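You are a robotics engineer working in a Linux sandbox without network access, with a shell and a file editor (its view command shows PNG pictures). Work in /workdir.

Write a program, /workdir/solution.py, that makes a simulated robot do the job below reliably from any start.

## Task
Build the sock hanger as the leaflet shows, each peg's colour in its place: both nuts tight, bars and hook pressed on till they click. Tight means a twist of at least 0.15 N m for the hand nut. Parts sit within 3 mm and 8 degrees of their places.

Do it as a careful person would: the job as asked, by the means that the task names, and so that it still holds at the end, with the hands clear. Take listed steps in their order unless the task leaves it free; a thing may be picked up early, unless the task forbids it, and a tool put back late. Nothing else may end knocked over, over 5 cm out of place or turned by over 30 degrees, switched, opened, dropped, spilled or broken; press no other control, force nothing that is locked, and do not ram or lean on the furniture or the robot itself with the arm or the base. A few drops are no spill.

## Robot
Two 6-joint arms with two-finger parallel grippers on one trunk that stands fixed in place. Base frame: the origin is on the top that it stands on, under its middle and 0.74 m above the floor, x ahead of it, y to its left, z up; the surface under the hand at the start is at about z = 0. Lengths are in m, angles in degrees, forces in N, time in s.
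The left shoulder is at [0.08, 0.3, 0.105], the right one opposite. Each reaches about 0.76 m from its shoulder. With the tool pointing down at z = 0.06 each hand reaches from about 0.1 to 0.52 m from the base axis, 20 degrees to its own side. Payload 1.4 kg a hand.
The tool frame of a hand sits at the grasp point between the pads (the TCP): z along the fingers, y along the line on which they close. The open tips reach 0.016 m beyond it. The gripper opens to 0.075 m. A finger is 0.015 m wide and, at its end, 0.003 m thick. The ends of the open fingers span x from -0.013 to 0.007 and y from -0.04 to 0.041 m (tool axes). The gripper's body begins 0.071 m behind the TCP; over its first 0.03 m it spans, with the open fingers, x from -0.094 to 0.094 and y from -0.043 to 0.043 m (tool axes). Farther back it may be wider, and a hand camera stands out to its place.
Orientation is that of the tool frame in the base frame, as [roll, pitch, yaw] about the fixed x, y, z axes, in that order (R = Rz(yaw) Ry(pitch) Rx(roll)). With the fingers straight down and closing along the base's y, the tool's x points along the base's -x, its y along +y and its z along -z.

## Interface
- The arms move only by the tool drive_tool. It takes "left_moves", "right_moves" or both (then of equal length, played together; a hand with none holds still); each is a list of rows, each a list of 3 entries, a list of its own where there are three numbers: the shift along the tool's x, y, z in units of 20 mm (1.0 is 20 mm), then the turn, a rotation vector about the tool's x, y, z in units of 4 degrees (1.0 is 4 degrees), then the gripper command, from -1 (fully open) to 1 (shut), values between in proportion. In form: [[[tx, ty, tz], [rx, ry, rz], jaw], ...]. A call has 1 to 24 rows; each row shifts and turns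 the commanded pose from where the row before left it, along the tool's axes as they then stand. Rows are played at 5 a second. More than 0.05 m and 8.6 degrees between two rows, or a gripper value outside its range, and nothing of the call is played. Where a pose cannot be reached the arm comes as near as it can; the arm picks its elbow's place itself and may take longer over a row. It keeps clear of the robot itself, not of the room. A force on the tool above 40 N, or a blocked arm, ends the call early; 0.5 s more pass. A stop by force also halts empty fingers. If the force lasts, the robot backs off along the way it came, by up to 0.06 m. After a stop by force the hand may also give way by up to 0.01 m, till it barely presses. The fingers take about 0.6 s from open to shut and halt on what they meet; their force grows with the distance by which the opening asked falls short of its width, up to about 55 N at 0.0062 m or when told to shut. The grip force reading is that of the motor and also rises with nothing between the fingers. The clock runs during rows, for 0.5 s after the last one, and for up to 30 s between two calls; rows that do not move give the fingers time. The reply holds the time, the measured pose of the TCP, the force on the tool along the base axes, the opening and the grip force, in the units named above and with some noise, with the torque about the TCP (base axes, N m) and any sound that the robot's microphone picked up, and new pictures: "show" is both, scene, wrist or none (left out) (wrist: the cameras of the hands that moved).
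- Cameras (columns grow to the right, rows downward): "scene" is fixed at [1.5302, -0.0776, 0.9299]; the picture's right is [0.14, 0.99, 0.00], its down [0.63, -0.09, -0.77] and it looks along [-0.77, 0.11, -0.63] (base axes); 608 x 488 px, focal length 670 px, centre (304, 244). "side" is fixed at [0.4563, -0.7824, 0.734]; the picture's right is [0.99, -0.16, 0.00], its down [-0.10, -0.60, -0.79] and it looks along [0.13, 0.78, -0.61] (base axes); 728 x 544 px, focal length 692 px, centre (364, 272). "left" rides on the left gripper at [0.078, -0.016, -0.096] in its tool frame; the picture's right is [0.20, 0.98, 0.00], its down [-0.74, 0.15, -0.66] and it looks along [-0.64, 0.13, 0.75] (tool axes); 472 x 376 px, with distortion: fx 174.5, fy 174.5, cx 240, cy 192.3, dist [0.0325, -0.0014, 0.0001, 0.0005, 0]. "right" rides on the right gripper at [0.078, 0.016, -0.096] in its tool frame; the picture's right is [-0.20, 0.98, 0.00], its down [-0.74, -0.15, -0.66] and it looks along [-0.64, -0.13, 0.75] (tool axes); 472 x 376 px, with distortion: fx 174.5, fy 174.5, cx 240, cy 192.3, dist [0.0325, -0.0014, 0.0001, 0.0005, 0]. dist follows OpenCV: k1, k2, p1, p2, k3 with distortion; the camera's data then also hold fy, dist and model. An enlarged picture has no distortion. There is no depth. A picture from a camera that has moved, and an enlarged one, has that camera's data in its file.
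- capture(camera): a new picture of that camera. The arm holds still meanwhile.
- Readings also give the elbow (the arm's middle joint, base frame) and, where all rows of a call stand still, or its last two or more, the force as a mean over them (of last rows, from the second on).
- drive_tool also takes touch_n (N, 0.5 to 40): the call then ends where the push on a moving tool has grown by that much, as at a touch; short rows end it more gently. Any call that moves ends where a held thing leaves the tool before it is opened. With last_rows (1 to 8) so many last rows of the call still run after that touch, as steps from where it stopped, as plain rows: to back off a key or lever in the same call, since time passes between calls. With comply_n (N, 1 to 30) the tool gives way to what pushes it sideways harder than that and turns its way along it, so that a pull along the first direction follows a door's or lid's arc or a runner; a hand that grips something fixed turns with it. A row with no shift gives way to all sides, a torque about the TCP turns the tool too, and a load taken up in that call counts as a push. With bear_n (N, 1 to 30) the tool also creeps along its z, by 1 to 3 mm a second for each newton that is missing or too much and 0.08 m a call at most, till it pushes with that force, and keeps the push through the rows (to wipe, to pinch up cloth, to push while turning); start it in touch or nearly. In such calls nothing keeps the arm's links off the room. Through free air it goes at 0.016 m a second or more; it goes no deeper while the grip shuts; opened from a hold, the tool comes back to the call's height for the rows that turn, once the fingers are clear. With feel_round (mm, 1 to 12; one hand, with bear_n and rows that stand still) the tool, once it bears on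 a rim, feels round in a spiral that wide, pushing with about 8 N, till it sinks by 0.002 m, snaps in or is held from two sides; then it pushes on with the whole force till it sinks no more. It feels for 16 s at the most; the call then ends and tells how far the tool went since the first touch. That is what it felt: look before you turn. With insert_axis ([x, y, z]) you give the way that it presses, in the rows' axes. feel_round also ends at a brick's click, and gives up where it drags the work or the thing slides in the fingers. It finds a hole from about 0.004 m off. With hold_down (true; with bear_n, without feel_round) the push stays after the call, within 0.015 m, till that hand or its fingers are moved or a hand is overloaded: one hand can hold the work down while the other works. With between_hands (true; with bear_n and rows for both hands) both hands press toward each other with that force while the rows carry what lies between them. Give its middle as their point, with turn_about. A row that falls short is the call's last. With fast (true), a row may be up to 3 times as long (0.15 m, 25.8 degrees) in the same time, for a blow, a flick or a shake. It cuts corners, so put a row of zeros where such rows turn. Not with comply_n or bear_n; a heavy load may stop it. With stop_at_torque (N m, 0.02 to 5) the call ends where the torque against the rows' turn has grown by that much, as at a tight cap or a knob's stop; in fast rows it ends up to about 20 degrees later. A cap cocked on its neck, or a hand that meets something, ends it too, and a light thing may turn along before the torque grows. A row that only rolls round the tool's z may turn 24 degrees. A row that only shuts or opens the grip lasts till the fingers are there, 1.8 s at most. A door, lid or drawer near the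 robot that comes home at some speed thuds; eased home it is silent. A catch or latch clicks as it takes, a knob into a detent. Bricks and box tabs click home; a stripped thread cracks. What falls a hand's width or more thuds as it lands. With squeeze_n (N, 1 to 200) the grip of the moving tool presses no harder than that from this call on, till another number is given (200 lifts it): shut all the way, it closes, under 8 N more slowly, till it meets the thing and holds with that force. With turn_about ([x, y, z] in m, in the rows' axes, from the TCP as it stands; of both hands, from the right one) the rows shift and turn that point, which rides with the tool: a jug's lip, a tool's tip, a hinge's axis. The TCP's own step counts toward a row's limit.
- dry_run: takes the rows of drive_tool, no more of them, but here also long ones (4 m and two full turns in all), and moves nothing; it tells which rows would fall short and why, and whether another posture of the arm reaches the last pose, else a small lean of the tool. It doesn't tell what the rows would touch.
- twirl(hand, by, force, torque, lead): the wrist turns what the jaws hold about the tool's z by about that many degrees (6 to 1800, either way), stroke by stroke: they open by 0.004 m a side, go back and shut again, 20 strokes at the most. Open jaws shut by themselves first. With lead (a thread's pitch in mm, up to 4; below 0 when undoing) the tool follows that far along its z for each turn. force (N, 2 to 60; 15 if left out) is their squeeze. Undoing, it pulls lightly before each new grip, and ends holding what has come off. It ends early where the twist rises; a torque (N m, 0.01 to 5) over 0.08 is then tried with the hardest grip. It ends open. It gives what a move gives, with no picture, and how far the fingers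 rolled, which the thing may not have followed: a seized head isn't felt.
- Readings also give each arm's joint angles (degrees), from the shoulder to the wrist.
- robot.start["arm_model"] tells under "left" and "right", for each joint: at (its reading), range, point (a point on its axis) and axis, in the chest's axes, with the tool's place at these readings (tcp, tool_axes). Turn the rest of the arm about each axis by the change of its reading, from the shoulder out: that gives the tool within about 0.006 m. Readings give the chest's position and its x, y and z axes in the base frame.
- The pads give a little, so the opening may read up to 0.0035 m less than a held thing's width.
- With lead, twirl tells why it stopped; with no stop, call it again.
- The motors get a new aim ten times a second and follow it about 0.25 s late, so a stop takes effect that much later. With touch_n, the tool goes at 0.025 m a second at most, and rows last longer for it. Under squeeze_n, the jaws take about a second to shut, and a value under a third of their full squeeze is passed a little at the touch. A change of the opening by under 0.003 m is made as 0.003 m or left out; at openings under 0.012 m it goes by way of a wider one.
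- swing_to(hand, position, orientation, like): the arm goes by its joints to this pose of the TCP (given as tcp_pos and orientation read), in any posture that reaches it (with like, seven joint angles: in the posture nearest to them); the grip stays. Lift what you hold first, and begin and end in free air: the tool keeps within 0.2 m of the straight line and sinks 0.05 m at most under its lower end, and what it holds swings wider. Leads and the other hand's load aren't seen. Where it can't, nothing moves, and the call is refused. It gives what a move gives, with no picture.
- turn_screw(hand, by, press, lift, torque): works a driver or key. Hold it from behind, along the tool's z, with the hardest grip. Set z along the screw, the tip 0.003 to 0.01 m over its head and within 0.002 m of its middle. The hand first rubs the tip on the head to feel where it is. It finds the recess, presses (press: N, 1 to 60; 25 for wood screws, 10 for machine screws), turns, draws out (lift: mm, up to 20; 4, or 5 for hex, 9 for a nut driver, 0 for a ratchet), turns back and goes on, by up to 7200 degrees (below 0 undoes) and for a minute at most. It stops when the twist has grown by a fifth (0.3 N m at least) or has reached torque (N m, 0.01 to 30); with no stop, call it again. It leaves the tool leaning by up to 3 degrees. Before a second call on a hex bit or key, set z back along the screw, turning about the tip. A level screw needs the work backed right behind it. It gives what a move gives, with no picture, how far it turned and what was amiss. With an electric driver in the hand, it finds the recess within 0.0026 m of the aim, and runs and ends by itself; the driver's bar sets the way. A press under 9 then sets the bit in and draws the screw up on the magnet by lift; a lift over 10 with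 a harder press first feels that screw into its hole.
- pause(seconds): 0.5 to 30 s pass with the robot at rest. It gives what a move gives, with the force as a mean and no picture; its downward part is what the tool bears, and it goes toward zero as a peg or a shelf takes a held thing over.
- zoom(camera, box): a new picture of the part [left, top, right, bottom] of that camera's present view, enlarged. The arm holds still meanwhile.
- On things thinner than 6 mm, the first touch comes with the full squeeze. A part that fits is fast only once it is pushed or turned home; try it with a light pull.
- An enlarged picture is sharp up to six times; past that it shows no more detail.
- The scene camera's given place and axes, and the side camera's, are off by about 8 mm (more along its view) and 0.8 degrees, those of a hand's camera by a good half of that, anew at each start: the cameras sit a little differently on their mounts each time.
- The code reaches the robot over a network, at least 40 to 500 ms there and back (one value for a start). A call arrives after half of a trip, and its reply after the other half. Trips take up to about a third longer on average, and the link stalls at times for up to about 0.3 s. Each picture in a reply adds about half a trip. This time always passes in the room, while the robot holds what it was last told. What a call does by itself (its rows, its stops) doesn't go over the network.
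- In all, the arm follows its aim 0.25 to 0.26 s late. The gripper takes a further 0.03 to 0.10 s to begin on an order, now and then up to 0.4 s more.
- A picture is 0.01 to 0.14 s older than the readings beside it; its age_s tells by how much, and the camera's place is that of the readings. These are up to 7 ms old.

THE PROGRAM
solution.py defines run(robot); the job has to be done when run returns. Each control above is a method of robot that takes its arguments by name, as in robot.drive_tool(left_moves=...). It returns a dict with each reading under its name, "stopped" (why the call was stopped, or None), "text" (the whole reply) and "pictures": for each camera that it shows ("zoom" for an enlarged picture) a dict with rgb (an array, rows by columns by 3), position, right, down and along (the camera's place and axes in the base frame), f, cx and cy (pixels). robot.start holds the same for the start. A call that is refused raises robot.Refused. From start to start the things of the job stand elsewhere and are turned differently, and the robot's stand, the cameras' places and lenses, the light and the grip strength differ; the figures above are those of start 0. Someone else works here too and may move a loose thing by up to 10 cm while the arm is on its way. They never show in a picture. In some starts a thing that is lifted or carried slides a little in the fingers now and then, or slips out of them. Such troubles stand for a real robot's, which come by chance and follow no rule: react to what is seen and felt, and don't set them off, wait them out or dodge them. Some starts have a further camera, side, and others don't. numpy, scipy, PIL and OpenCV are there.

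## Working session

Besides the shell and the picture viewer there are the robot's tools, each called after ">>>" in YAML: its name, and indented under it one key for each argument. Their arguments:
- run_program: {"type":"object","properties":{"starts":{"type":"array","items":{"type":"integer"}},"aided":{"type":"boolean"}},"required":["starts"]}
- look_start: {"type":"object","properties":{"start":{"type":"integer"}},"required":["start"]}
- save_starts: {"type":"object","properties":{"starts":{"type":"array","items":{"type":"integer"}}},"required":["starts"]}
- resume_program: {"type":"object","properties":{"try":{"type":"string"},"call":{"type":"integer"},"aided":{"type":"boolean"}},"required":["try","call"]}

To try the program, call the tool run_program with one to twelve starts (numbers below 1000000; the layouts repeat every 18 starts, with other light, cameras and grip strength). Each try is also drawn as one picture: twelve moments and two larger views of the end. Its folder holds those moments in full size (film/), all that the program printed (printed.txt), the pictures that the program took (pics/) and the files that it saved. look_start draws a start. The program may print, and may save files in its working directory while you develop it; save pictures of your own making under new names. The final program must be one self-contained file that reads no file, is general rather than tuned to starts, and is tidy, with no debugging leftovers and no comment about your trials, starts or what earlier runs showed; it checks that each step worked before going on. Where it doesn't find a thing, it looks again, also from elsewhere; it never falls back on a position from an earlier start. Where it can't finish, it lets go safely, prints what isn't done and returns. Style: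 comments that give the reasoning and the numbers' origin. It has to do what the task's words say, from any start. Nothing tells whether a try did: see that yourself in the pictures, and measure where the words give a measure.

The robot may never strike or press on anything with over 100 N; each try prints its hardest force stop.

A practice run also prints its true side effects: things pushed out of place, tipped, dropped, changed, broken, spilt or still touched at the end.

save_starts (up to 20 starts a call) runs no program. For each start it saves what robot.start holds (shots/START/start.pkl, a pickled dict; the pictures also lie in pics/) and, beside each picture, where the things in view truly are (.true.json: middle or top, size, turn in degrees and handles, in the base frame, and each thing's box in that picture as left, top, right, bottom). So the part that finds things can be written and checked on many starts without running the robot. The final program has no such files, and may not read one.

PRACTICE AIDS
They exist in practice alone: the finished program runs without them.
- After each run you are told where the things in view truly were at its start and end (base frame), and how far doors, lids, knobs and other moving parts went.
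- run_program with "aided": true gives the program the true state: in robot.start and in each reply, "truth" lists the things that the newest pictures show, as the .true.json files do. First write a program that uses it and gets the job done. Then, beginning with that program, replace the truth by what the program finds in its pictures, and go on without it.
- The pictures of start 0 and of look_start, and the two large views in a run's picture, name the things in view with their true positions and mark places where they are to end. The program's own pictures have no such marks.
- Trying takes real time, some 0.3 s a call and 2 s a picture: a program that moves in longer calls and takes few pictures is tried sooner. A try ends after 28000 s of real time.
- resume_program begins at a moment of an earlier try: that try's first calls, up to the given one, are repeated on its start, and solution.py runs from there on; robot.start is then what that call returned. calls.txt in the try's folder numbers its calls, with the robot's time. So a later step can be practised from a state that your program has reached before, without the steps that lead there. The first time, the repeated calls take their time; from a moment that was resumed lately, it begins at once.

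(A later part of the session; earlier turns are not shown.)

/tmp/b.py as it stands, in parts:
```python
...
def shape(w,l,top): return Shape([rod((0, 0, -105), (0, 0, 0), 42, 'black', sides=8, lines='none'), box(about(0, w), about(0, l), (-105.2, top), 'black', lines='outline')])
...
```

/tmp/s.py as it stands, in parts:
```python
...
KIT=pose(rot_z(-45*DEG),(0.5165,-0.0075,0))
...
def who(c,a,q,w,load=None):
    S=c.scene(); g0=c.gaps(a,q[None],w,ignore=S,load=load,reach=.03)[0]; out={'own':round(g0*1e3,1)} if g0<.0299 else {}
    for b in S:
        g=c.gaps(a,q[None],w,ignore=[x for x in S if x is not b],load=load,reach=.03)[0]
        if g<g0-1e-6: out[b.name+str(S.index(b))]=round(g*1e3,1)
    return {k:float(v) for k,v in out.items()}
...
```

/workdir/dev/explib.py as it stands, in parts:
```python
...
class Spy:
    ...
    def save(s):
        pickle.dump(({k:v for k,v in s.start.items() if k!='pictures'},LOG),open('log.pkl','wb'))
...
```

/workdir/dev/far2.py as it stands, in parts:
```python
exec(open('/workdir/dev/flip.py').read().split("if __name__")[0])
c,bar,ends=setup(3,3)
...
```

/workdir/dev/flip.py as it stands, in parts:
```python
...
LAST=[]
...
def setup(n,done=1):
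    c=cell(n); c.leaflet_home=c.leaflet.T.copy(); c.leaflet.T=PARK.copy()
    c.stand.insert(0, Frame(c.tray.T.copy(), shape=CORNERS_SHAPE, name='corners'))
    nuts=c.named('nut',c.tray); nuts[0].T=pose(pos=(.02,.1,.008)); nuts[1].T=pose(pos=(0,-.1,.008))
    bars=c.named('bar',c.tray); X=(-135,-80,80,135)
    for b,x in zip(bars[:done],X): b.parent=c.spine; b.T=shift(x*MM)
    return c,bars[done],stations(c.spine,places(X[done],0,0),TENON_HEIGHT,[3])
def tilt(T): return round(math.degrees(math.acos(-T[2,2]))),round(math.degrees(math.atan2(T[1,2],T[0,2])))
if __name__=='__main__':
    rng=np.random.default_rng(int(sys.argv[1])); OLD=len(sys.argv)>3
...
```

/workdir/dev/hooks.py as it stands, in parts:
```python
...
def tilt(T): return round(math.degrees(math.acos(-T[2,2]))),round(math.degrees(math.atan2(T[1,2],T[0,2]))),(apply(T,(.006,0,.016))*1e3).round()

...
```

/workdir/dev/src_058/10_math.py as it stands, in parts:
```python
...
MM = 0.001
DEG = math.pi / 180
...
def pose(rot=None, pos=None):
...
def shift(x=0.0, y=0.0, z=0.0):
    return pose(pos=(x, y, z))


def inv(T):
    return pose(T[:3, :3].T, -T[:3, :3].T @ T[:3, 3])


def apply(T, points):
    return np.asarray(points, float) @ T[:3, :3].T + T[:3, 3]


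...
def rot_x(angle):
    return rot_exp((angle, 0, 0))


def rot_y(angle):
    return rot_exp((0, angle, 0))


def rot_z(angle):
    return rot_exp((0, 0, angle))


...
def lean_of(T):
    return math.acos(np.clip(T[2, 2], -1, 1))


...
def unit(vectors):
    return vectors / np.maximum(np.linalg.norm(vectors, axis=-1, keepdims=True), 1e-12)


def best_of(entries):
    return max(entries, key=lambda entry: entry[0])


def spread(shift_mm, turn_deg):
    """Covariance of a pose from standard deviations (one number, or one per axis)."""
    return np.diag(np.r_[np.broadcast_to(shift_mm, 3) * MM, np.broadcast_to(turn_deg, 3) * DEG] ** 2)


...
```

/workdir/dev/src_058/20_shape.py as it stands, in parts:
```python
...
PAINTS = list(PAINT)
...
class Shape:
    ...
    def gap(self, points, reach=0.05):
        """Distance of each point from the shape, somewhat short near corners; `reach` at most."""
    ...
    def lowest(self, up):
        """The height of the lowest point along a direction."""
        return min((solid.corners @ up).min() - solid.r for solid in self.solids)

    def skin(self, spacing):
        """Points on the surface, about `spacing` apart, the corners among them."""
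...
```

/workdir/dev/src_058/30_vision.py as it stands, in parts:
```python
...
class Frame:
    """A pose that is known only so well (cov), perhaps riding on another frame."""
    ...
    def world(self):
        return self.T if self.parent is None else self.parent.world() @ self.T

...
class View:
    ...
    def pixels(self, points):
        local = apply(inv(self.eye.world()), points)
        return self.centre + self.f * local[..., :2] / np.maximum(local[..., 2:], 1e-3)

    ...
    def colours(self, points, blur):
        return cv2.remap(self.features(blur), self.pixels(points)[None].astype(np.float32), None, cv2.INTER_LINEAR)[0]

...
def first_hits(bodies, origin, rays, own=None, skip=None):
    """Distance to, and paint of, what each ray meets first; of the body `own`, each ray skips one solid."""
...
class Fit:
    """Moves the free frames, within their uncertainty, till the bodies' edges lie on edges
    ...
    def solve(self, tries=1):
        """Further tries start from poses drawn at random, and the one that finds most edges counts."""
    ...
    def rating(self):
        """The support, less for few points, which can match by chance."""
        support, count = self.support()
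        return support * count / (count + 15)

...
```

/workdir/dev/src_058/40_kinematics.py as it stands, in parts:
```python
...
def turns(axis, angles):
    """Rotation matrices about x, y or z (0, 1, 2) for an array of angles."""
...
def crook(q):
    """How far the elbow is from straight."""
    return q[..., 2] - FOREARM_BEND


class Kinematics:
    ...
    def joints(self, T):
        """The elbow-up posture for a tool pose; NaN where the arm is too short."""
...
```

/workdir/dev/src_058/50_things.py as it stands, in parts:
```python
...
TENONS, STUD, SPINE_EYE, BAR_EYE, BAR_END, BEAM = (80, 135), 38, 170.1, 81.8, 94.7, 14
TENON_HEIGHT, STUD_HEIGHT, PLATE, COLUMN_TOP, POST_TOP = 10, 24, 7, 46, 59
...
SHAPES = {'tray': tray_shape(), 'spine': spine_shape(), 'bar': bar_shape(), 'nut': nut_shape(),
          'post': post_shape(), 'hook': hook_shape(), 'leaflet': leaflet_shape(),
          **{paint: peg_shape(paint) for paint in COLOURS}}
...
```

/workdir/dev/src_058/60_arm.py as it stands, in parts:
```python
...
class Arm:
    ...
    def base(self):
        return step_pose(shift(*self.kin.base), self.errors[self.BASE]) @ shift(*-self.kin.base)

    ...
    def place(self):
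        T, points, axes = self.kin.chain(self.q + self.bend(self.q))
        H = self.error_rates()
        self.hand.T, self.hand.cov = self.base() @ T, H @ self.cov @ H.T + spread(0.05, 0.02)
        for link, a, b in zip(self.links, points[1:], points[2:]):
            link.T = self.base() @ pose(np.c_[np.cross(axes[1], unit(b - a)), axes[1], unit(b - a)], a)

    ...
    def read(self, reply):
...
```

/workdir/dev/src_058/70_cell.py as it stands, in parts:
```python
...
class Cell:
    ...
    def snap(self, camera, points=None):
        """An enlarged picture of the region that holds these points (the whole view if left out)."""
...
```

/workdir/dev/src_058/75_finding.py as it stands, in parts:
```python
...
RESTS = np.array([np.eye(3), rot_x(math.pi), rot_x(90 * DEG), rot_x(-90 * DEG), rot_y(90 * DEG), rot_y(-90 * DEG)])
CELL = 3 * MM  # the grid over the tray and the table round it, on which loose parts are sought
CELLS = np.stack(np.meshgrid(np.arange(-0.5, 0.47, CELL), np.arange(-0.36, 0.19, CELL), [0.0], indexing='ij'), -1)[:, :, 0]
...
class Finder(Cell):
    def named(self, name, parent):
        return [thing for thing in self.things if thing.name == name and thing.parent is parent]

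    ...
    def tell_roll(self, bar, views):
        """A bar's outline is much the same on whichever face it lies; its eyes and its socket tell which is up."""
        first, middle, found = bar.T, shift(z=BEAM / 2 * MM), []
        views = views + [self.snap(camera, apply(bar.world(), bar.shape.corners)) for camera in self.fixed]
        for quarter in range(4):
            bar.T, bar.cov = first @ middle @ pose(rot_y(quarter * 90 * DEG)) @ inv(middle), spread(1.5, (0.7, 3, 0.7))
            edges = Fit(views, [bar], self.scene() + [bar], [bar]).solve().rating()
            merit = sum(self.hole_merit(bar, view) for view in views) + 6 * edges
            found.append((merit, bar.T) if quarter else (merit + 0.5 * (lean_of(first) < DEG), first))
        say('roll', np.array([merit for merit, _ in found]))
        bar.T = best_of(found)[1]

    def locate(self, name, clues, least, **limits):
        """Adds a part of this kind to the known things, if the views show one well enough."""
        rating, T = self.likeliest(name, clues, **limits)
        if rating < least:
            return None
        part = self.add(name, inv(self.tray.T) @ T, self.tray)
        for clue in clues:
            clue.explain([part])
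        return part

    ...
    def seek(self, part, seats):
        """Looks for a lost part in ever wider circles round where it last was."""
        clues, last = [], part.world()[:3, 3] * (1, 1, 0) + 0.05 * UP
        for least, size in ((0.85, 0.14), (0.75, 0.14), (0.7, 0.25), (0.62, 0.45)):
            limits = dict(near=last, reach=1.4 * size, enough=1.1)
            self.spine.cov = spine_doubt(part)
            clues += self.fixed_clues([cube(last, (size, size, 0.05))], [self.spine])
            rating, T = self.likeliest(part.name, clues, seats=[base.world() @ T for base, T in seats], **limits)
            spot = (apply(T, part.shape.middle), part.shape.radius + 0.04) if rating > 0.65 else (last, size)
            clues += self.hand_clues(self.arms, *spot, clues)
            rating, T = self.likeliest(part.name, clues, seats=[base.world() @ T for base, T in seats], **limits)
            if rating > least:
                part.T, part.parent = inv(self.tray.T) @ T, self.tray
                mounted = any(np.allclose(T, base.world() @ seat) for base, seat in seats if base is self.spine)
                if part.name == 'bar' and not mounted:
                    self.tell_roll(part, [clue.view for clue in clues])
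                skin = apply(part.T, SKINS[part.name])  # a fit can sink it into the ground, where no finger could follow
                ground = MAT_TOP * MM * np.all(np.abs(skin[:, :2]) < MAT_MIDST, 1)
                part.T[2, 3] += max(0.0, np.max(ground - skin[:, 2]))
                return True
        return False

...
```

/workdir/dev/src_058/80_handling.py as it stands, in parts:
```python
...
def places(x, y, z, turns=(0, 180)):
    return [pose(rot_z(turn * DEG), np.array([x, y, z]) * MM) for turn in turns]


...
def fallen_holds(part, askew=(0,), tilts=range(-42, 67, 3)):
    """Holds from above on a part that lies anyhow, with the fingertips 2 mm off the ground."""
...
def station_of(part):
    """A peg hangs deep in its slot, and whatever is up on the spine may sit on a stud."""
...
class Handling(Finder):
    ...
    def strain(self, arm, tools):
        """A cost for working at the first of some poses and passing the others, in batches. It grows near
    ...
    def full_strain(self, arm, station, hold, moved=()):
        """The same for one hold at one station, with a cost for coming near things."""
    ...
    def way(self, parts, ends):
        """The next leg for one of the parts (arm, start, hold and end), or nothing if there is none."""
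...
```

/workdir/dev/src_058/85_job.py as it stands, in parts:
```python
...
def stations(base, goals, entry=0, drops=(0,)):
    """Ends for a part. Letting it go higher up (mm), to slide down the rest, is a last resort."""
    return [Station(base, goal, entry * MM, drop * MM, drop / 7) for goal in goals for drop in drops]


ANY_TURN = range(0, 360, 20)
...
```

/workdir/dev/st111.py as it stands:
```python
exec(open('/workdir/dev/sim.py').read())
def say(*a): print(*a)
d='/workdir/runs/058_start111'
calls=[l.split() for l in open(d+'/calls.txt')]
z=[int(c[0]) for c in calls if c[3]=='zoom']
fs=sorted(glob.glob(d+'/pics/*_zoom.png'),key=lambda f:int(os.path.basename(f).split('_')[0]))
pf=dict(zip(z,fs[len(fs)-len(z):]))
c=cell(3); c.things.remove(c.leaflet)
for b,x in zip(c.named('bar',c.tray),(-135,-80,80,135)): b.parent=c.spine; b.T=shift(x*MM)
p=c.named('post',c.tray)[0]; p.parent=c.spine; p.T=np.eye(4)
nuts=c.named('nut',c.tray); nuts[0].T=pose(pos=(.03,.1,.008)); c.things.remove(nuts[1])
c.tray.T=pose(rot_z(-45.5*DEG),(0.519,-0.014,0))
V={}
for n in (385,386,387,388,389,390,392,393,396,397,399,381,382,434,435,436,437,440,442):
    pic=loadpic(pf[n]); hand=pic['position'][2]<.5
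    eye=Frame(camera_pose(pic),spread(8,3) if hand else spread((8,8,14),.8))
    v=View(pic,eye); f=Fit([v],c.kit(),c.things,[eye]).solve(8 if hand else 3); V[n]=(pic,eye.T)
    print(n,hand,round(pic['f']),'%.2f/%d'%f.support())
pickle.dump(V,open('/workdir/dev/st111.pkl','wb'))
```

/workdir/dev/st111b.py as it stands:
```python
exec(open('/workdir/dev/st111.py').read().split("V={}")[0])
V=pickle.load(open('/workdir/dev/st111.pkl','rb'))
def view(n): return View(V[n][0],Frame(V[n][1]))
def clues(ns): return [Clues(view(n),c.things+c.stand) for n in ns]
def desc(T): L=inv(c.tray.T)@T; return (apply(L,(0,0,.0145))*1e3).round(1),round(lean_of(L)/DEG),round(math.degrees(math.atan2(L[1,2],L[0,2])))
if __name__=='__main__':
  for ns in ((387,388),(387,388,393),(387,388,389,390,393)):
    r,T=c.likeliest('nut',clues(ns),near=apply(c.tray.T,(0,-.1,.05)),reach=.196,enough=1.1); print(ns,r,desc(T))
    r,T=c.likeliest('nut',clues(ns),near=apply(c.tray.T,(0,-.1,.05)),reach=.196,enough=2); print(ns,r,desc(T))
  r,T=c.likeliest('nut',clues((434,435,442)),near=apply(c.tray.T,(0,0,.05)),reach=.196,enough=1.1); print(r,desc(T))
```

```bash
cd /workdir; export OMP_NUM_THREADS=1 OPENBLAS_NUM_THREADS=1
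cat > dev/st111c.py <<'EOF'
exec(open('/workdir/dev/st111b.py').read().split("if __name__")[0])
HEAD=shift(z=.0145)
DISC=np.array([(x,y,0) for x in range(-20,21) for y in range(-20,21) if x*x+y*y<400])*MM*0.9
def merit(self,nut,view,centre):
    eye=view.eye.world()
    points=centre+DISC@eye[:3,:3].T
    rays=unit(points-eye[:3,3])
    others=[b for b in self.things+view.shades if b is not nut]
    d0,p0=first_hits(others,eye[:3,3],rays); d1,p1=first_hits([nut],eye[:3,3],rays)
    px=view.pixels(points)
    free=(d0>np.linalg.norm(centre-eye[:3,3])-0.02)&np.all((px>0)&(px<view.size-1),1)&np.isin(p0,[-1]+[PAINTS.index(k) for k in('mat','table','white','teal','grey','black')])
    seen=view.colours(points,0.9)
    orange=np.clip((seen[:,1]-0.35)/0.15,-1,1)
    want=np.isin(p1,[PAINTS.index('orange'),PAINTS.index('hole')])
    a=np.sum((orange*want)[free])*0.81/380
    hole=(p1==PAINTS.index('hole'))&free
    b=0
    if hole.sum()>4:
        mid=points[hole].mean(0); ring=free&(p1==PAINTS.index('orange'))&(np.linalg.norm(points-mid,axis=1)<6*MM)
        b=np.clip((np.median(seen[ring,0])-np.median(seen[hole,0]))/0.1-1,-1,1)
    return a,b
def stances(ns,head,pics=None):
    views=[view(n) for n in ns]; nut=Frame(np.eye(4),None,None,SHAPES['nut'],'nut'); out=[]
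    centre=apply(c.tray.T,np.array(head)*MM)
    for rot in [np.eye(3),rot_x(math.pi)]+[rot_z(a*DEG)@rot_y(90*DEG) for a in range(0,360,30)]:
        nut.T=pose(c.tray.T[:3,:3]@rot,centre)@inv(HEAD); nut.cov=spread(2.5,(6,6,1))
        f=Fit(views,[nut],c.things+[nut],[nut]).solve()
        m=np.array([merit(c,nut,v,centre) for v in views])
        print(desc(nut.T),'edge %.2f'%f.rating(),m[:,0],m[:,1],'sum %.2f %.2f'%tuple(m.sum(0)))
t=time.process_time()
stances((389,390,393),(66.2,-77.8,18.1)); print(time.process_time()-t); print()
stances((397,396),(66.2,-77.8,18.1)); print()
stances((436,437,442),(33.6,142,10.6)); print()
stances((436,437,442),(30,100,22.5))
EOF
python3 dev/st111c.py
```

```text
(array([ 66.2, -77.9,  18.9]), 2, 17) edge 0.51 [0.17 0.41 0.56] [ 0.  0. -1.] sum 1.14 -1.00
(array([ 66.1, -77.8,  17.9]), 178, -38) edge 0.45 [0.17 0.41 0.23] [0. 0. 0.] sum 0.82 0.00
(array([ 65.8, -77.9,  17.7]), 91, 5) edge 0.64 [0.18 0.42 0.78] [0. 1. 0.] sum 1.37 1.00
(array([ 66.1, -77.8,  18.2]), 92, 22) edge 0.64 [0.18 0.42 0.76] [0. 1. 0.] sum 1.35 1.00
(array([ 68.6, -77.2,  19.6]), 91, 59) edge 0.41 [0.15 0.39 0.28] [ 0. -1.  0.] sum 0.82 -1.00
(array([ 67.2, -77.4,  18.6]), 88, 87) edge 0.46 [0.14 0.39 0.27] [0. 0. 0.] sum 0.81 0.00
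(array([ 66.3, -74.7,  18. ]), 91, 120) edge 0.38 [0.1  0.24 0.21] [0. 0. 0.] sum 0.54 0.00
(array([ 64.1, -74.3,  18.8]), 93, 153) edge 0.38 [0.04 0.13 0.21] [0. 0. 0.] sum 0.39 0.00
(array([ 63.7, -78.6,  20.1]), 89, -173) edge 0.44 [-0.03  0.06  0.44] [ 0.  0. -1.] sum 0.47 -1.00
(array([ 65.5, -79.6,  19.6]), 91, -147) edge 0.53 [0.03 0.1  0.56] [ 0.  0. -1.] sum 0.68 -1.00
(array([ 68. , -80.6,  21.1]), 84, -118) edge 0.45 [0.07 0.13 0.56] [ 0.  0. -1.] sum 0.77 -1.00
(array([ 67.7, -78.1,  18.7]), 90, -89) edge 0.43 [0.15 0.33 0.67] [ 0.  0. -1.] sum 1.14 -1.00
(array([ 68.6, -79.4,  17.9]), 84, -55) edge 0.34 [0.14 0.36 0.61] [ 0. -1. -1.] sum 1.10 -2.00
(array([ 68.7, -76.7,  19.1]), 90, -20) edge 0.38 [0.15 0.39 0.61] [ 0. -1.  0.] sum 1.15 -1.00
1.0269984470000002

(array([ 63.4, -78.7,  16.6]), 1, 99) edge 0.43 [ 0.17 -0.57] [0. 1.] sum -0.40 1.00
(array([ 66.1, -77.3,  18.7]), 173, -68) edge 0.49 [ 0.17 -0.4 ] [0. 0.] sum -0.23 0.00
(array([ 65.2, -77.7,  18. ]), 89, 14) edge 0.71 [ 0.17 -0.01] [0. 0.] sum 0.16 0.00
(array([ 65. , -77.8,  17.8]), 91, 18) edge 0.66 [ 0.17 -0.02] [0. 0.] sum 0.15 0.00
(array([ 65.7, -76.1,  13.9]), 88, 55) edge 0.37 [ 0.03 -0.4 ] [0. 0.] sum -0.37 0.00
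(array([ 65.3, -80.3,  15.9]), 97, 94) edge 0.21 [ 0.11 -0.72] [0. 0.] sum -0.61 0.00
(array([ 67.5, -76.1,  18.7]), 96, 109) edge 0.26 [ 0.13 -0.59] [0. 0.] sum -0.46 0.00
(array([ 63.6, -75.3,  16. ]), 112, 146) edge 0.33 [ 0.1  -0.65] [ 0. -1.] sum -0.56 -1.00
(array([ 64.1, -78.4,  18. ]), 98, -167) edge 0.33 [ 0.02 -0.68] [ 0. -1.] sum -0.66 -1.00
(array([ 63.5, -79.5,  19.8]), 84, -146) edge 0.38 [-0.01 -0.52] [ 0. -1.] sum -0.53 -1.00
(array([ 66. , -76.7,  19.6]), 100, -129) edge 0.37 [ 0.08 -0.62] [ 0. -1.] sum -0.54 -1.00
(array([ 64. , -79.3,  15.1]), 98, -83) edge 0.21 [ 0.14 -0.64] [0.  0.8] sum -0.50 0.80
(array([ 62.4, -77.7,  14.4]), 92, -66) edge 0.21 [ 0.11 -0.73] [0. 0.] sum -0.62 0.00
(array([ 65.2, -77. ,  17.9]), 85, -20) edge 0.35 [ 0.14 -0.33] [0. 0.] sum -0.19 0.00

(array([ 33.7, 141.9,  10.6]), 11, -157) edge 0.57 [0.42 0.5  0.38] [-1.   -1.   -0.37] sum 1.31 -2.37
(array([ 33.1, 141.7,   9.1]), 178, -29) edge 0.73 [0.79 0.85 0.7 ] [0. 0. 0.] sum 2.35 0.00
(array([ 34.3, 142.1,  10.6]), 94, 14) edge 0.51 [ 0.42  0.48 -0.2 ] [-1. -1.  0.] sum 0.69 -2.00
(array([ 34.3, 142.1,  10.5]), 95, 20) edge 0.50 [ 0.41  0.49 -0.16] [-1. -1.  0.] sum 0.75 -2.00
(array([ 33.1, 141.5,   8.8]), 95, 52) edge 0.31 [0.36 0.43 0.28] [-1. -1.  0.] sum 1.07 -2.00
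(array([ 32.3, 142. ,   8.3]), 78, 88) edge 0.45 [0.4  0.5  0.52] [-1. -1. -1.] sum 1.42 -3.00
(array([ 33.1, 142.1,   8.6]), 97, 126) edge 0.34 [0.21 0.3  0.43] [ 0.  0. -1.] sum 0.94 -1.00
(array([ 33.9, 141.9,   9.3]), 99, 162) edge 0.35 [0.02 0.14 0.39] [ 0.  0. -1.] sum 0.55 -1.00
(array([ 33.1, 142.2,   9.8]), 99, 172) edge 0.30 [-0.05  0.03  0.39] [ 0.  0. -1.] sum 0.37 -1.00
(array([ 32.6, 141.3,  10.5]), 84, -158) edge 0.44 [-0.02  0.04  0.26] [ 0.    0.   -0.87] sum 0.27 -0.87
(array([ 32.6, 137.8,   7. ]), 87, -109) edge 0.38 [0.01 0.04 0.27] [ 0.  0. -1.] sum 0.32 -1.00
(array([ 32.6, 139.6,   7.5]), 92, -94) edge 0.30 [0.19 0.23 0.34] [0. 0. 0.] sum 0.76 0.00
(array([ 32.6, 140.6,   7.9]), 86, -52) edge 0.36 [0.41 0.46 0.07] [-0.61 -0.84  0.  ] sum 0.94 -1.45
(array([ 34. , 141.8,  10.2]), 94, -14) edge 0.37 [ 0.33  0.4  -0.2 ] [-1.  -0.9  0. ] sum 0.54 -1.90

(array([ 27. , 101.1,  24.1]), 2, 170) edge 0.64 [ 0.22  0.22 -0.03] [0. 0. 0.] sum 0.40 0.00
(array([ 26.3, 100.6,  22.6]), 172, -175) edge 0.33 [ 0.1   0.11 -0.05] [0. 0. 0.] sum 0.16 0.00
(array([ 29.6, 101.6,  22.2]), 98, 4) edge 0.40 [ 0.07  0.06 -0.12] [0. 0. 0.] sum 0.02 0.00
(array([ 27.8, 100.9,  23.8]), 85, 41) edge 0.32 [ 0.16  0.16 -0.07] [0. 0. 0.] sum 0.24 0.00
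(array([ 29.7, 101.6,  25.1]), 78, 56) edge 0.27 [ 0.12  0.13 -0.13] [0. 0. 0.] sum 0.12 0.00
(array([ 26.4, 100.7,  24.2]), 77, 84) edge 0.39 [ 0.18  0.18 -0.03] [0. 0. 0.] sum 0.33 0.00
(array([ 26.1, 102.1,  25.2]), 93, 123) edge 0.37 [ 0.19  0.18 -0.2 ] [0. 0. 0.] sum 0.17 0.00
(array([ 26.7, 100.9,  24. ]), 88, 159) edge 0.41 [ 0.15  0.15 -0.09] [0. 0. 0.] sum 0.21 0.00
(array([ 26.9, 101. ,  24.1]), 88, 168) edge 0.34 [ 0.17  0.15 -0.1 ] [0. 0. 0.] sum 0.22 0.00
(array([ 27. , 100.9,  24.2]), 94, -145) edge 0.42 [ 0.15  0.16 -0.12] [0. 0. 0.] sum 0.20 0.00
(array([ 26.6, 100.6,  24.4]), 83, -129) edge 0.41 [ 0.14  0.13 -0.05] [0. 0. 0.] sum 0.23 0.00
(array([26.6, 99.9, 23.9]), 100, -89) edge 0.30 [ 0.12  0.11 -0.08] [0. 0. 0.] sum 0.15 0.00
(array([32.6, 99.6, 21.6]), 102, -63) edge 0.34 [-0.01 -0.01 -0.06] [0. 0. 0.] sum -0.07 0.00
(array([ 30.3, 100.6,  22.7]), 95, -9) edge 0.31 [ 0.05  0.04 -0.09] [0. 0. 0.] sum -0.01 0.00
```

```bash
cd /workdir; export OMP_NUM_THREADS=1 OPENBLAS_NUM_THREADS=1
python3 - <<'EOF'
import sys; sys.path.insert(0,'/workdir/dev'); from ed import Ed
e=Ed('src/75_finding.py')
e.rep('''CELL = 3 * MM  #''','''NUT_RESTS = np.r_[RESTS[:2], turns(2, np.arange(0, 360, 30) * DEG) @ RESTS[2]]
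NUT_HEAD = shift(z=14.5 * MM)  # its middle
CELL = 3 * MM  #''')
e.rep('''        views = views + [self.snap(camera, apply(bar.world(), bar.shape.corners)) for camera in self.fixed]
''','')
e.rep('''    def locate(self, name, clues, least, **limits):''','''    def head_merit(self, nut, view):
        """The area in which a view bears out the orange of a nut's head, less that in which it doesn't, in faces of the head."""
        eye, grid = view.eye.world(), np.indices((31, 31, 1)).reshape(3, -1).T - (15, 15, 0)
        points = (nut.world() @ NUT_HEAD)[:3, 3] + grid * MM @ eye[:3, :3].T
        paint = first_hits(self.things + view.shades + [nut], eye[:3, 3], unit(points - eye[:3, 3]))[1]
        orange = np.clip((view.colours(points, 0.9)[:, 1] - 0.35) / 0.15, -1, 1)  # grey things show 0.2 at most, the head 0.5
        return np.sum(orange * np.isin(paint, [PAINTS.index('orange'), PAINTS.index('hole')])) / (math.pi * 11 ** 2)

    def tell_stance(self, nut, views):
        """A nut's head looks round from any side, so each way in which it can rest is tried in its place."""
        head, found = nut.T @ NUT_HEAD, []
        for rot in [head[:3, :3], *NUT_RESTS]:
            axes = block_diag(rot, rot)
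            nut.T, nut.cov = pose(rot, head[:3, 3]) @ inv(NUT_HEAD), axes.T @ spread(2.5, (0.01, 0.01, 9)) @ axes
            edges = Fit(views, [nut], self.things + self.stand + [nut], [nut]).solve(2).rating()
            found.append((edges + 0.7 * np.mean([self.head_merit(nut, view) for view in views]) + 0.04 * bool(found), nut.T))
        say('stance', np.array([merit for merit, _ in found]))
        nut.T = best_of(found)[1]

    def locate(self, name, clues, least, **limits):''')
e.rep('''                mounted = any(np.allclose(T, base.world() @ seat) for base, seat in seats if base is self.spine)
                if part.name == 'bar' and not mounted:
                    self.tell_roll(part, [clue.view for clue in clues])
''','''                mounted = any(np.allclose(T, base.world() @ seat) for base, seat in seats if base is self.spine)
                if part.name in ('bar', 'nut') and not mounted:
                    views = [self.snap(camera, apply(part.world(), part.shape.corners)) for camera in self.fixed]
                    (self.tell_roll if part.name == 'bar' else self.tell_stance)(part, [clue.view for clue in clues] + views)
''')
e.save()
EOF
cat > dev/st111d.py <<'EOF'
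exec(open('/workdir/dev/st111b.py').read().split("if __name__")[0])
def stances(ns,head):
    nut=Frame(pose(rot_x(.2),np.array(head)*MM)@inv(NUT_HEAD),None,c.tray,SHAPES['nut'],'nut'); t=time.process_time()
    c.tell_stance(nut,[view(n) for n in ns]); print(ns,desc(nut.world()),round(time.process_time()-t,1))
stances((389,390,393),(66.2,-77.8,18.1))
stances((387,388,393),(66.2,-77.8,18.1))
stances((387,388),(70,-76,22))
stances((387,388,393),(70,-76,22))
stances((397,396),(66.2,-77.8,18.1))
stances((436,437,442),(33.6,142,10.6))
stances((436,437),(33.6,142,10.6))
c.things.remove(nuts[0])
stances((436,437,442),(30,100,22.5))
stances((436,437),(27,101,22.5))
EOF
python3 dev/st111d.py; grep -n "def turns" -A6 src/10_math.py; grep -n "def best_of" -A4 src/10_math.py
```

```text
stance [0.74 0.78 0.78 0.8  0.63 0.86 1.   1.01 0.88 0.63 0.57 0.57 0.61 0.61 0.76]
(389, 390, 393) (array([ 66.2, -77.8,  18.3]), 90, 18) 1.7
stance [0.75 0.79 0.82 0.79 0.63 0.8  0.99 0.99 0.81 0.69 0.57 0.6  0.59 0.65 0.77]
(387, 388, 393) (array([ 66.5, -77.8,  18.5]), 90, 19) 1.6
stance [0.43 0.67 0.76 0.62 0.47 0.66 0.8  0.75 0.74 0.72 0.55 0.53 0.46 0.44 0.52]
(387, 388) (array([ 70. , -75.4,  22.1]), 90, 11) 1.2
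stance [0.76 0.81 0.84 0.82 0.67 0.74 1.   0.95 0.83 0.6  0.57 0.59 0.54 0.69 0.7 ]
(387, 388, 393) (array([ 66.6, -77.3,  18.6]), 90, 10) 1.5
stance [0.22 0.29 0.37 0.23 0.18 0.33 0.79 0.78 0.2  0.22 0.23 0.19 0.32 0.34 0.25]
(397, 396) (array([ 65.1, -77.8,  17.8]), 90, 15) 1.4
stance [0.8  0.91 1.33 0.52 0.51 0.58 0.69 0.67 0.61 0.64 0.69 0.49 0.46 0.61 0.44]
(436, 437, 442) (array([ 33. , 141.9,   9.2]), 180, -151) 2.0
stance [0.8  0.95 1.43 0.6  0.6  0.61 0.94 0.94 0.57 0.68 0.62 0.52 0.46 0.48 0.38]
(436, 437) (array([ 32.9, 141.8,   9.3]), 180, -174) 1.4
stance [1.33 1.58 1.13 0.79 0.79 0.98 1.08 1.04 1.06 0.87 0.87 0.98 1.01 1.08 0.89]
(436, 437, 442) (array([ 27.3, 100.8,  24. ]), 0, -159) 2.0
stance [1.46 1.6  1.07 0.99 0.97 1.19 1.48 1.54 1.28 1.09 1.1  0.99 1.11 1.2  1.14]
(436, 437) (array([ 27.4, 100.9,  24.2]), 0, 136) 1.3
97:def best_of(entries):
98-    return max(entries, key=lambda entry: entry[0])
99-
100-
101-def spread(shift_mm, turn_deg):
```

```bash
cd /workdir; export OMP_NUM_THREADS=1 OPENBLAS_NUM_THREADS=1
python3 - <<'EOF'
import sys; sys.path.insert(0,'/workdir/dev'); from ed import Ed
e=Ed('src/75_finding.py')
e.rep("first_hits(self.things + view.shades + [nut], eye","first_hits(self.scene() + view.shades + [nut], eye")
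e.rep("Fit(views, [nut], self.things + self.stand + [nut], [nut])","Fit(views, [nut], self.scene() + [nut], [nut])")
e.save()
EOF
cat > dev/nutmc.py <<'EOF'
exec(open('/workdir/dev/flip.py').read().split("if __name__")[0])
def scene(n,second):
    c,bar,_=setup(n,3); bar.parent=c.spine; bar.T=shift(.135)
    p=c.named('post',c.tray)[0]; p.parent=c.spine; p.T=np.eye(4)
    nuts=c.named('nut',c.tray); nuts[0].T=pose(pos=(.03,.1,.008))
    if second: nuts[1].parent=c.spine; nuts[1].T=shift(.038,0,.007)
    ends=stations(c.spine,places((-1 if second else 1)*STUD,0,PLATE,ANY_TURN),STUD_HEIGHT-PLATE,[10])
    return c,nuts[0 if second else 1],ends
def lay(c,nut,x,y,rot):
    nut.T=pose(rot,(x,y,0))@inv(NUT_HEAD); nut.T[2,3]=(.008 if abs(y)<.127 else 0)-nut.shape.lowest(rot[2])
def report(c,nut,ends):
    t=time.process_time(); w=c.way([nut],ends); H=(nut.T@NUT_HEAD)[:3,3]*1e3
    print(H[:2].round(),round(lean_of(nut.T)/DEG),round(math.degrees(math.atan2(nut.T[1,2],nut.T[0,2]))),'%.0fs'%(time.process_time()-t),'NONE' if not w else ('->lean',round(lean_of(w[3].goal)/DEG),float(LAST[2]),[(a[0],a[1],a[2][0]) for a in LAST[4]]),flush=True)
    return w
if __name__=='__main__':
    rng=np.random.default_rng(int(sys.argv[1])); mode=sys.argv[3]
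    if mode=='111':
        c,nut,ends=scene(3,True); lay(c,nut,.033,.142,rot_x(math.pi)); report(c,nut,ends)
        c,nut,ends=scene(3,False); lay(c,nut,.066,-.078,rot_z(15*DEG)@rot_y(90*DEG)); report(c,nut,ends)
    for k in range(int(sys.argv[2])):
        second=k%2; c,nut,ends=scene(int(rng.integers(18)),second); p=nut.T[:2,3].copy()
        while True:
            x,y=p+rot_z(rng.uniform(0,7))[:2,0]*rng.uniform(.05,.095)
            rot={'up':np.eye(3),'down':rot_x(math.pi)}.get(mode,rot_z(rng.uniform(0,7))@rot_y(90*DEG))
            lay(c,nut,x,y,rot)
            if abs(y)<.115 and c.tray.shape.gap(np.array([[x,y,.03]]))[0]>.016: break
        report(c,nut,ends)
EOF
(timeout 560 python3 dev/nutmc.py 1 14 111 > /tmp/a.txt &  timeout 560 python3 dev/nutmc.py 2 24 up > /tmp/b.txt; wait); cat /tmp/a.txt; echo; cat /tmp/b.txt
```

```text
[ 33. 142.] 180 -90 12s NONE
[ 66. -78.] 90 15 80s ('->lean', 90, 74.19999694824219, [('left', [52.0, -82.0, 19.0], 48), ('left', [-340.0, 100.0, 21.0], 48)])
[ 53. -80.] 90 20 74s ('->lean', 90, 74.0999984741211, [('right', [39.0, -85.0, 19.0], 48), ('right', [-20.0, -100.0, 21.0], 48)])
[70. 37.] 90 132 7s ('->lean', 0, 17.700000762939453, [('left', [79.0, 26.0, 19.0], 38), ('left', [-38.0, 0.0, 105.0], 57)])
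[-37. -40.] 90 54 19s ('->lean', 90, 12.899999618530273, [('right', [-45.0, -52.0, 19.0], 48), ('right', [-20.0, -100.0, 21.0], 48), ('right', [-20.0, -100.0, 21.0], 6), ('right', [38.0, 0.0, 105.0], 84)])
[62. 46.] 90 -165 11s NONE
[ 74. -64.] 90 -143 17s ('->lean', 90, 83.19999694824219, [('right', [86.0, -55.0, 19.0], 30), ('right', [-100.0, -249.0, 13.0], 30)])
[-19.  75.] 90 -110 13s NONE
[-22. -15.] 90 -156 21s ('->lean', 90, 91.0999984741211, [('right', [-9.0, -9.0, 19.0], 54), ('right', [-20.0, -60.0, 21.0], 54)])
[-46.  65.] 90 59 17s NONE
[ -62. -110.] 90 3 7s ('->lean', 0, 3.299999952316284, [('right', [-76.0, -111.0, 19.0], 6), ('right', [38.0, 0.0, 105.0], 84)])
[14. 19.] 90 -25 15s NONE
[  5. -21.] 90 -37 18s ('->lean', 0, 42.5, [('right', [-7.0, -13.0, 19.0], 48), ('right', [-20.0, -100.0, 8.0], 45)])
[99. 99.] 90 -124 7s NONE
[  79. -107.] 90 98 31s ('->lean', 90, 13.100000381469727, [('right', [82.0, -121.0, 19.0], 36), ('right', [-340.0, -20.0, 21.0], 36), ('left', [-340.0, -20.0, 21.0], 6), ('left', [38.0, 0.0, 105.0], 84)])
[67. 53.] 90 -27 8s ('->lean', 90, 689.4000244140625, [('left', [54.0, 60.0, 19.0], 41), ('left', [-340.0, 20.0, 21.0], 41)])

[-43. -25.] 0 0 133s ('->lean', 0, 885.2999877929688, [('right', [-43.0, -25.0, 8.0], 39), ('right', [-20.0, -100.0, 8.0], 39)])
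[-11.  28.] 0 0 77s NONE
[-28. -25.] 0 0 3s ('->lean', 0, 3.200000047683716, [('right', [-28.0, -25.0, 8.0], 53), ('right', [38.0, 0.0, 105.0], 53)])
[-47. 114.] 0 0 43s ('->lean', 0, 5.0, [('left', [-47.0, 114.0, 8.0], 42), ('left', [-340.0, 20.0, 8.0], 42)])
[-54. -77.] 0 0 2s ('->lean', 0, 2.799999952316284, [('right', [-54.0, -77.0, 8.0], 53), ('right', [38.0, 0.0, 105.0], 53)])
[-52.  62.] 0 0 87s NONE
[ 70. -87.] 0 0 2s ('->lean', 0, 2.5999999046325684, [('right', [70.0, -87.0, 8.0], 47), ('right', [38.0, 0.0, 105.0], 47)])
[110.  93.] 0 0 19s NONE
[-70. -79.] 0 0 3s ('->lean', 0, 3.799999952316284, [('right', [-70.0, -79.0, 8.0], 53), ('right', [38.0, 0.0, 105.0], 53)])
[98. 83.] 0 0 25s NONE
[-53. -49.] 0 0 3s ('->lean', 0, 4.099999904632568, [('right', [-53.0, -49.0, 8.0], 53), ('right', [38.0, 0.0, 105.0], 53)])
[-60.  95.] 0 0 50s ('->lean', 0, 7.0, [('left', [-60.0, 95.0, 8.0], 42), ('left', [-38.0, 0.0, 105.0], 42)])
[ 66. -61.] 0 0 3s ('->lean', 0, 5.800000190734863, [('right', [66.0, -61.0, 8.0], 53), ('right', [38.0, 0.0, 105.0], 53)])
[117. 112.] 0 0 17s NONE
[ 81. -77.] 0 0 2s ('->lean', 0, 2.799999952316284, [('right', [81.0, -77.0, 8.0], 50), ('right', [38.0, 0.0, 105.0], 50)])
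[ 2. 33.] 0 0 64s NONE
```

```bash
cd /workdir; export OMP_NUM_THREADS=1 OPENBLAS_NUM_THREADS=1
cat > dev/nutmc2.py <<'EOF'
exec(open('/workdir/dev/nutmc.py').read().split("if __name__")[0])
for n in (0,3,7):
  for second in (0,1):
    for x,y in ((-30,-105),(30,-105),(0,-105),(-45,-105)):
        c,nut,ends=scene(n,second); lay(c,nut,x*MM,y*MM,np.eye(3)); print(n,second,end=' '); report(c,nut,ends)
EOF
timeout 560 python3 dev/nutmc2.py; grep -h "plan nut" runs/054*/trace.txt | cut -c1-170 | head -12
```

```text
[56 103s] plan nut 0.8 173 [('left', [-30.0, 100.0, 8.0], (38, 13), 63), ('left', [0.0, -100.0, 8.0], (38, 0), 68)]
[390 433s] plan nut 2.7 347 [('right', [0.0, -100.0, 8.0], (50, 80), 104), ('right', [38.0, -0.0, 105.0], (50, 80), 54)]
[631 838s] plan nut 2.9 96 [('left', [30.0, 100.0, 8.0], (50, -13), 49), ('left', [-37.0, -0.0, 105.0], (50, 10), 76)]
[60 133s] plan nut 0.8 181 [('left', [-30.0, 100.0, 8.0], (38, 15), 65), ('left', [0.0, -100.0, 8.0], (38, 0), 68)]
[358 498s] plan nut 2.8 397 [('right', [1.0, -102.0, 8.0], (50, 70), 105), ('right', [38.0, -0.0, 105.0], (50, 90), 50)]
[647 994s] plan nut 3.1 110 [('left', [30.0, 100.0, 8.0], (50, -19), 43), ('left', [-37.0, -1.0, 106.0], (50, 9), 77)]
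[663 1022s] plan nut 7.1 221 [('left', [48.0, 48.0, 8.0], (50, -34), 27), ('left', [-38.0, -1.0, 105.0], (50, 20), 77)]
[65 133s] plan nut 0.8 170 [('left', [-30.0, 100.0, 8.0], (35, 8), 61), ('left', [0.0, -100.0, 8.0], (35, -10), 64)]
[352 478s] plan nut 2.5 485 [('right', [-2.0, -101.0, 8.0], (47, 69), 109), ('right', [37.0, -1.0, 105.0], (47, 90), 59)]
[538 855s] plan nut 2.7 150 [('left', [28.0, 100.0, 8.0], (50, -12), 56), ('left', [-38.0, -1.0, 105.0], (50, 20), 78)]
[53 93s] plan nut 0.9 169 [('left', [-31.0, 100.0, 8.0], (41, 15), 64), ('left', [-0.0, -100.0, 8.0], (41, 10), 68)]
[328 357s] plan nut 2.4 356 [('right', [-1.0, -97.0, 8.0], (44, 69), 105), ('right', [37.0, -1.0, 105.0], (45, 90), 56)]Traceback (most recent call last):
  File "/workdir/dev/nutmc2.py", line 1, in <module>
    exec(open('/workdir/dev/nutmc.py').read().split("if __name__")[0])
    ~~~~^^^^^^^^^^^^^^^^^^^^^^^^^^^^^^^^^^^^^^^^^^^^^^^^^^^^^^^^^^^^^^
  File "<string>", line 1
    exec(open('/workdir/dev/flip.py').read().split("
                                                   ^
SyntaxError: unterminated string literal (detected at line 1)
```

```bash
cd /workdir; export OMP_NUM_THREADS=1 OPENBLAS_NUM_THREADS=1
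sed -i '1s/.*/exec(open("\/workdir\/dev\/nutmc.py").read().split("\\nif __name__")[0])/' dev/nutmc2.py; timeout 560 python3 dev/nutmc2.py
```

```text
0 0 [ -30. -105.] 0 0 2s ('->lean', 0, 2.5, [('right', [-30.0, -105.0, 8.0], 47), ('right', [38.0, 0.0, 105.0], 47)])
0 0 [  30. -105.] 0 0 2s ('->lean', 0, 2.5, [('right', [30.0, -105.0, 8.0], 47), ('right', [38.0, 0.0, 105.0], 47)])
0 0 [   0. -105.] 0 0 2s ('->lean', 0, 2.5, [('right', [0.0, -105.0, 8.0], 47), ('right', [38.0, 0.0, 105.0], 47)])
0 0 [ -45. -105.] 0 0 3s ('->lean', 0, 2.5, [('right', [-45.0, -105.0, 8.0], 47), ('right', [38.0, 0.0, 105.0], 47)])
0 1 [ -30. -105.] 0 0 4s ('->lean', 0, 2.4000000953674316, [('right', [-30.0, -105.0, 8.0], 44), ('right', [-38.0, 0.0, 105.0], 44)])
0 1 [  30. -105.] 0 0 3s ('->lean', 0, 2.4000000953674316, [('right', [30.0, -105.0, 8.0], 44), ('right', [-38.0, 0.0, 105.0], 44)])
0 1 [   0. -105.] 0 0 3s ('->lean', 0, 2.4000000953674316, [('right', [0.0, -105.0, 8.0], 44), ('right', [-38.0, 0.0, 105.0], 44)])
0 1 [ -45. -105.] 0 0 4s ('->lean', 0, 2.4000000953674316, [('right', [-45.0, -105.0, 8.0], 44), ('right', [-38.0, 0.0, 105.0], 44)])
3 0 [ -30. -105.] 0 0 3s ('->lean', 0, 2.5, [('right', [-30.0, -105.0, 8.0], 47), ('right', [38.0, 0.0, 105.0], 47)])
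3 0 [  30. -105.] 0 0 3s ('->lean', 0, 2.5, [('right', [30.0, -105.0, 8.0], 47), ('right', [38.0, 0.0, 105.0], 47)])
3 0 [   0. -105.] 0 0 3s ('->lean', 0, 2.5, [('right', [0.0, -105.0, 8.0], 47), ('right', [38.0, 0.0, 105.0], 47)])
3 0 [ -45. -105.] 0 0 3s ('->lean', 0, 2.5, [('right', [-45.0, -105.0, 8.0], 47), ('right', [38.0, 0.0, 105.0], 47)])
3 1 [ -30. -105.] 0 0 3s ('->lean', 0, 2.4000000953674316, [('right', [-30.0, -105.0, 8.0], 44), ('right', [-38.0, 0.0, 105.0], 44)])
3 1 [  30. -105.] 0 0 3s ('->lean', 0, 2.4000000953674316, [('right', [30.0, -105.0, 8.0], 44), ('right', [-38.0, 0.0, 105.0], 44)])
3 1 [   0. -105.] 0 0 3s ('->lean', 0, 2.4000000953674316, [('right', [0.0, -105.0, 8.0], 44), ('right', [-38.0, 0.0, 105.0], 44)])
3 1 [ -45. -105.] 0 0 3s ('->lean', 0, 2.4000000953674316, [('right', [-45.0, -105.0, 8.0], 44), ('right', [-38.0, 0.0, 105.0], 44)])
7 0 [ -30. -105.] 0 0 2s ('->lean', 0, 2.5, [('right', [-30.0, -105.0, 8.0], 47), ('right', [38.0, 0.0, 105.0], 47)])
7 0 [  30. -105.] 0 0 2s ('->lean', 0, 2.5, [('right', [30.0, -105.0, 8.0], 47), ('right', [38.0, 0.0, 105.0], 47)])
7 0 [   0. -105.] 0 0 3s ('->lean', 0, 2.5, [('right', [0.0, -105.0, 8.0], 47), ('right', [38.0, 0.0, 105.0], 47)])
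7 0 [ -45. -105.] 0 0 2s ('->lean', 0, 2.5, [('right', [-45.0, -105.0, 8.0], 47), ('right', [38.0, 0.0, 105.0], 47)])
7 1 [ -30. -105.] 0 0 3s ('->lean', 0, 2.4000000953674316, [('right', [-30.0, -105.0, 8.0], 44), ('right', [-38.0, 0.0, 105.0], 44)])
7 1 [  30. -105.] 0 0 3s ('->lean', 0, 2.4000000953674316, [('right', [30.0, -105.0, 8.0], 44), ('right', [-38.0, 0.0, 105.0], 44)])
7 1 [   0. -105.] 0 0 3s ('->lean', 0, 2.4000000953674316, [('right', [0.0, -105.0, 8.0], 44), ('right', [-38.0, 0.0, 105.0], 44)])
7 1 [ -45. -105.] 0 0 4s ('->lean', 0, 2.4000000953674316, [('right', [-45.0, -105.0, 8.0], 44), ('right', [-38.0, 0.0, 105.0], 44)])
```

```bash
cd /workdir; export OMP_NUM_THREADS=1 OPENBLAS_NUM_THREADS=1
cat > dev/nutmc3.py <<'EOF'
exec(open("/workdir/dev/nutmc.py").read().split("\nif __name__")[0])
c,nut,ends=scene(3,True); lay(c,nut,.033,.142,rot_x(math.pi))
holds=fallen_holds(nut); st=station_of(nut); arm=c.arms[0]
tools=np.array([st.world()@h.reach for h in holds]); s=c.strain(arm,tools[:,None])
for i in np.argsort(s)[:12]:
    h=holds[i]; q=arm.joints(tools[i])
    print(round(float(s[i]),1),c.full_strain(arm,st,h),tilt(inv(KIT)@tools[i]),round(float(crook(q)/DEG)),who(c,arm,q,h.opening),round(nut.shape.gap(apply(h.T,arm.skin(h.width+4*MM))).min()*1e3,1))
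for x,y in ((0,-.1),(.03,.1),(-.05,-.2)):
    lay(c,nut,x,y,rot_x(math.pi)); report(c,nut,ends)
EOF
timeout 560 python3 dev/nutmc3.py
```

```text
0.2 inf (51, 20) 59 {'own': 2.0, 'tray0': -4.9} 1.0
0.2 inf (51, 30) 59 {'own': 2.0, 'tray0': -4.4} 1.0
0.2 inf (51, 10) 57 {'own': 2.0, 'tray0': -5.0} 1.0
0.2 inf (51, 40) 56 {'own': 2.0, 'tray0': -4.4} 1.0
0.3 inf (48, 20) 54 {'own': 2.0, 'tray0': -5.0} 1.0
0.3 inf (48, 30) 53 {'own': 2.0, 'tray0': -3.5} 1.0
0.3 inf (51, 0) 53 {'own': 2.0, 'tray0': -5.0} 1.0
0.3 inf (48, 10) 52 {'own': 2.0, 'tray0': -5.0} 1.0
0.3 inf (51, 50) 51 {'own': 2.0, 'tray0': -4.4} 1.0
0.3 inf (48, 40) 51 {'own': 2.0, 'tray0': -1.3} 1.0
0.4 inf (45, 20) 47 {'own': 2.0, 'tray0': -5.0} 1.0
0.5 inf (45, 30) 47 {'own': 2.0, 'tray0': -3.7} 1.0
[   0. -100.] 180 -90 31s ('->lean', 110, 34.0, [('right', [0.0, -100.0, 30.0], 42), ('right', [180.0, -100.0, 39.0], 43)])
[ 30. 100.] 180 -90 15s ('->lean', 180, 79.0999984741211, [('left', [30.0, 100.0, 30.0], 54), ('left', [-340.0, 20.0, 32.0], 54)])
[ -50. -200.] 180 -90 60s ('->lean', 110, 33.79999923706055, [('right', [-50.0, -200.0, 22.0], 39), ('right', [-20.0, -100.0, 39.0], 39)])
```

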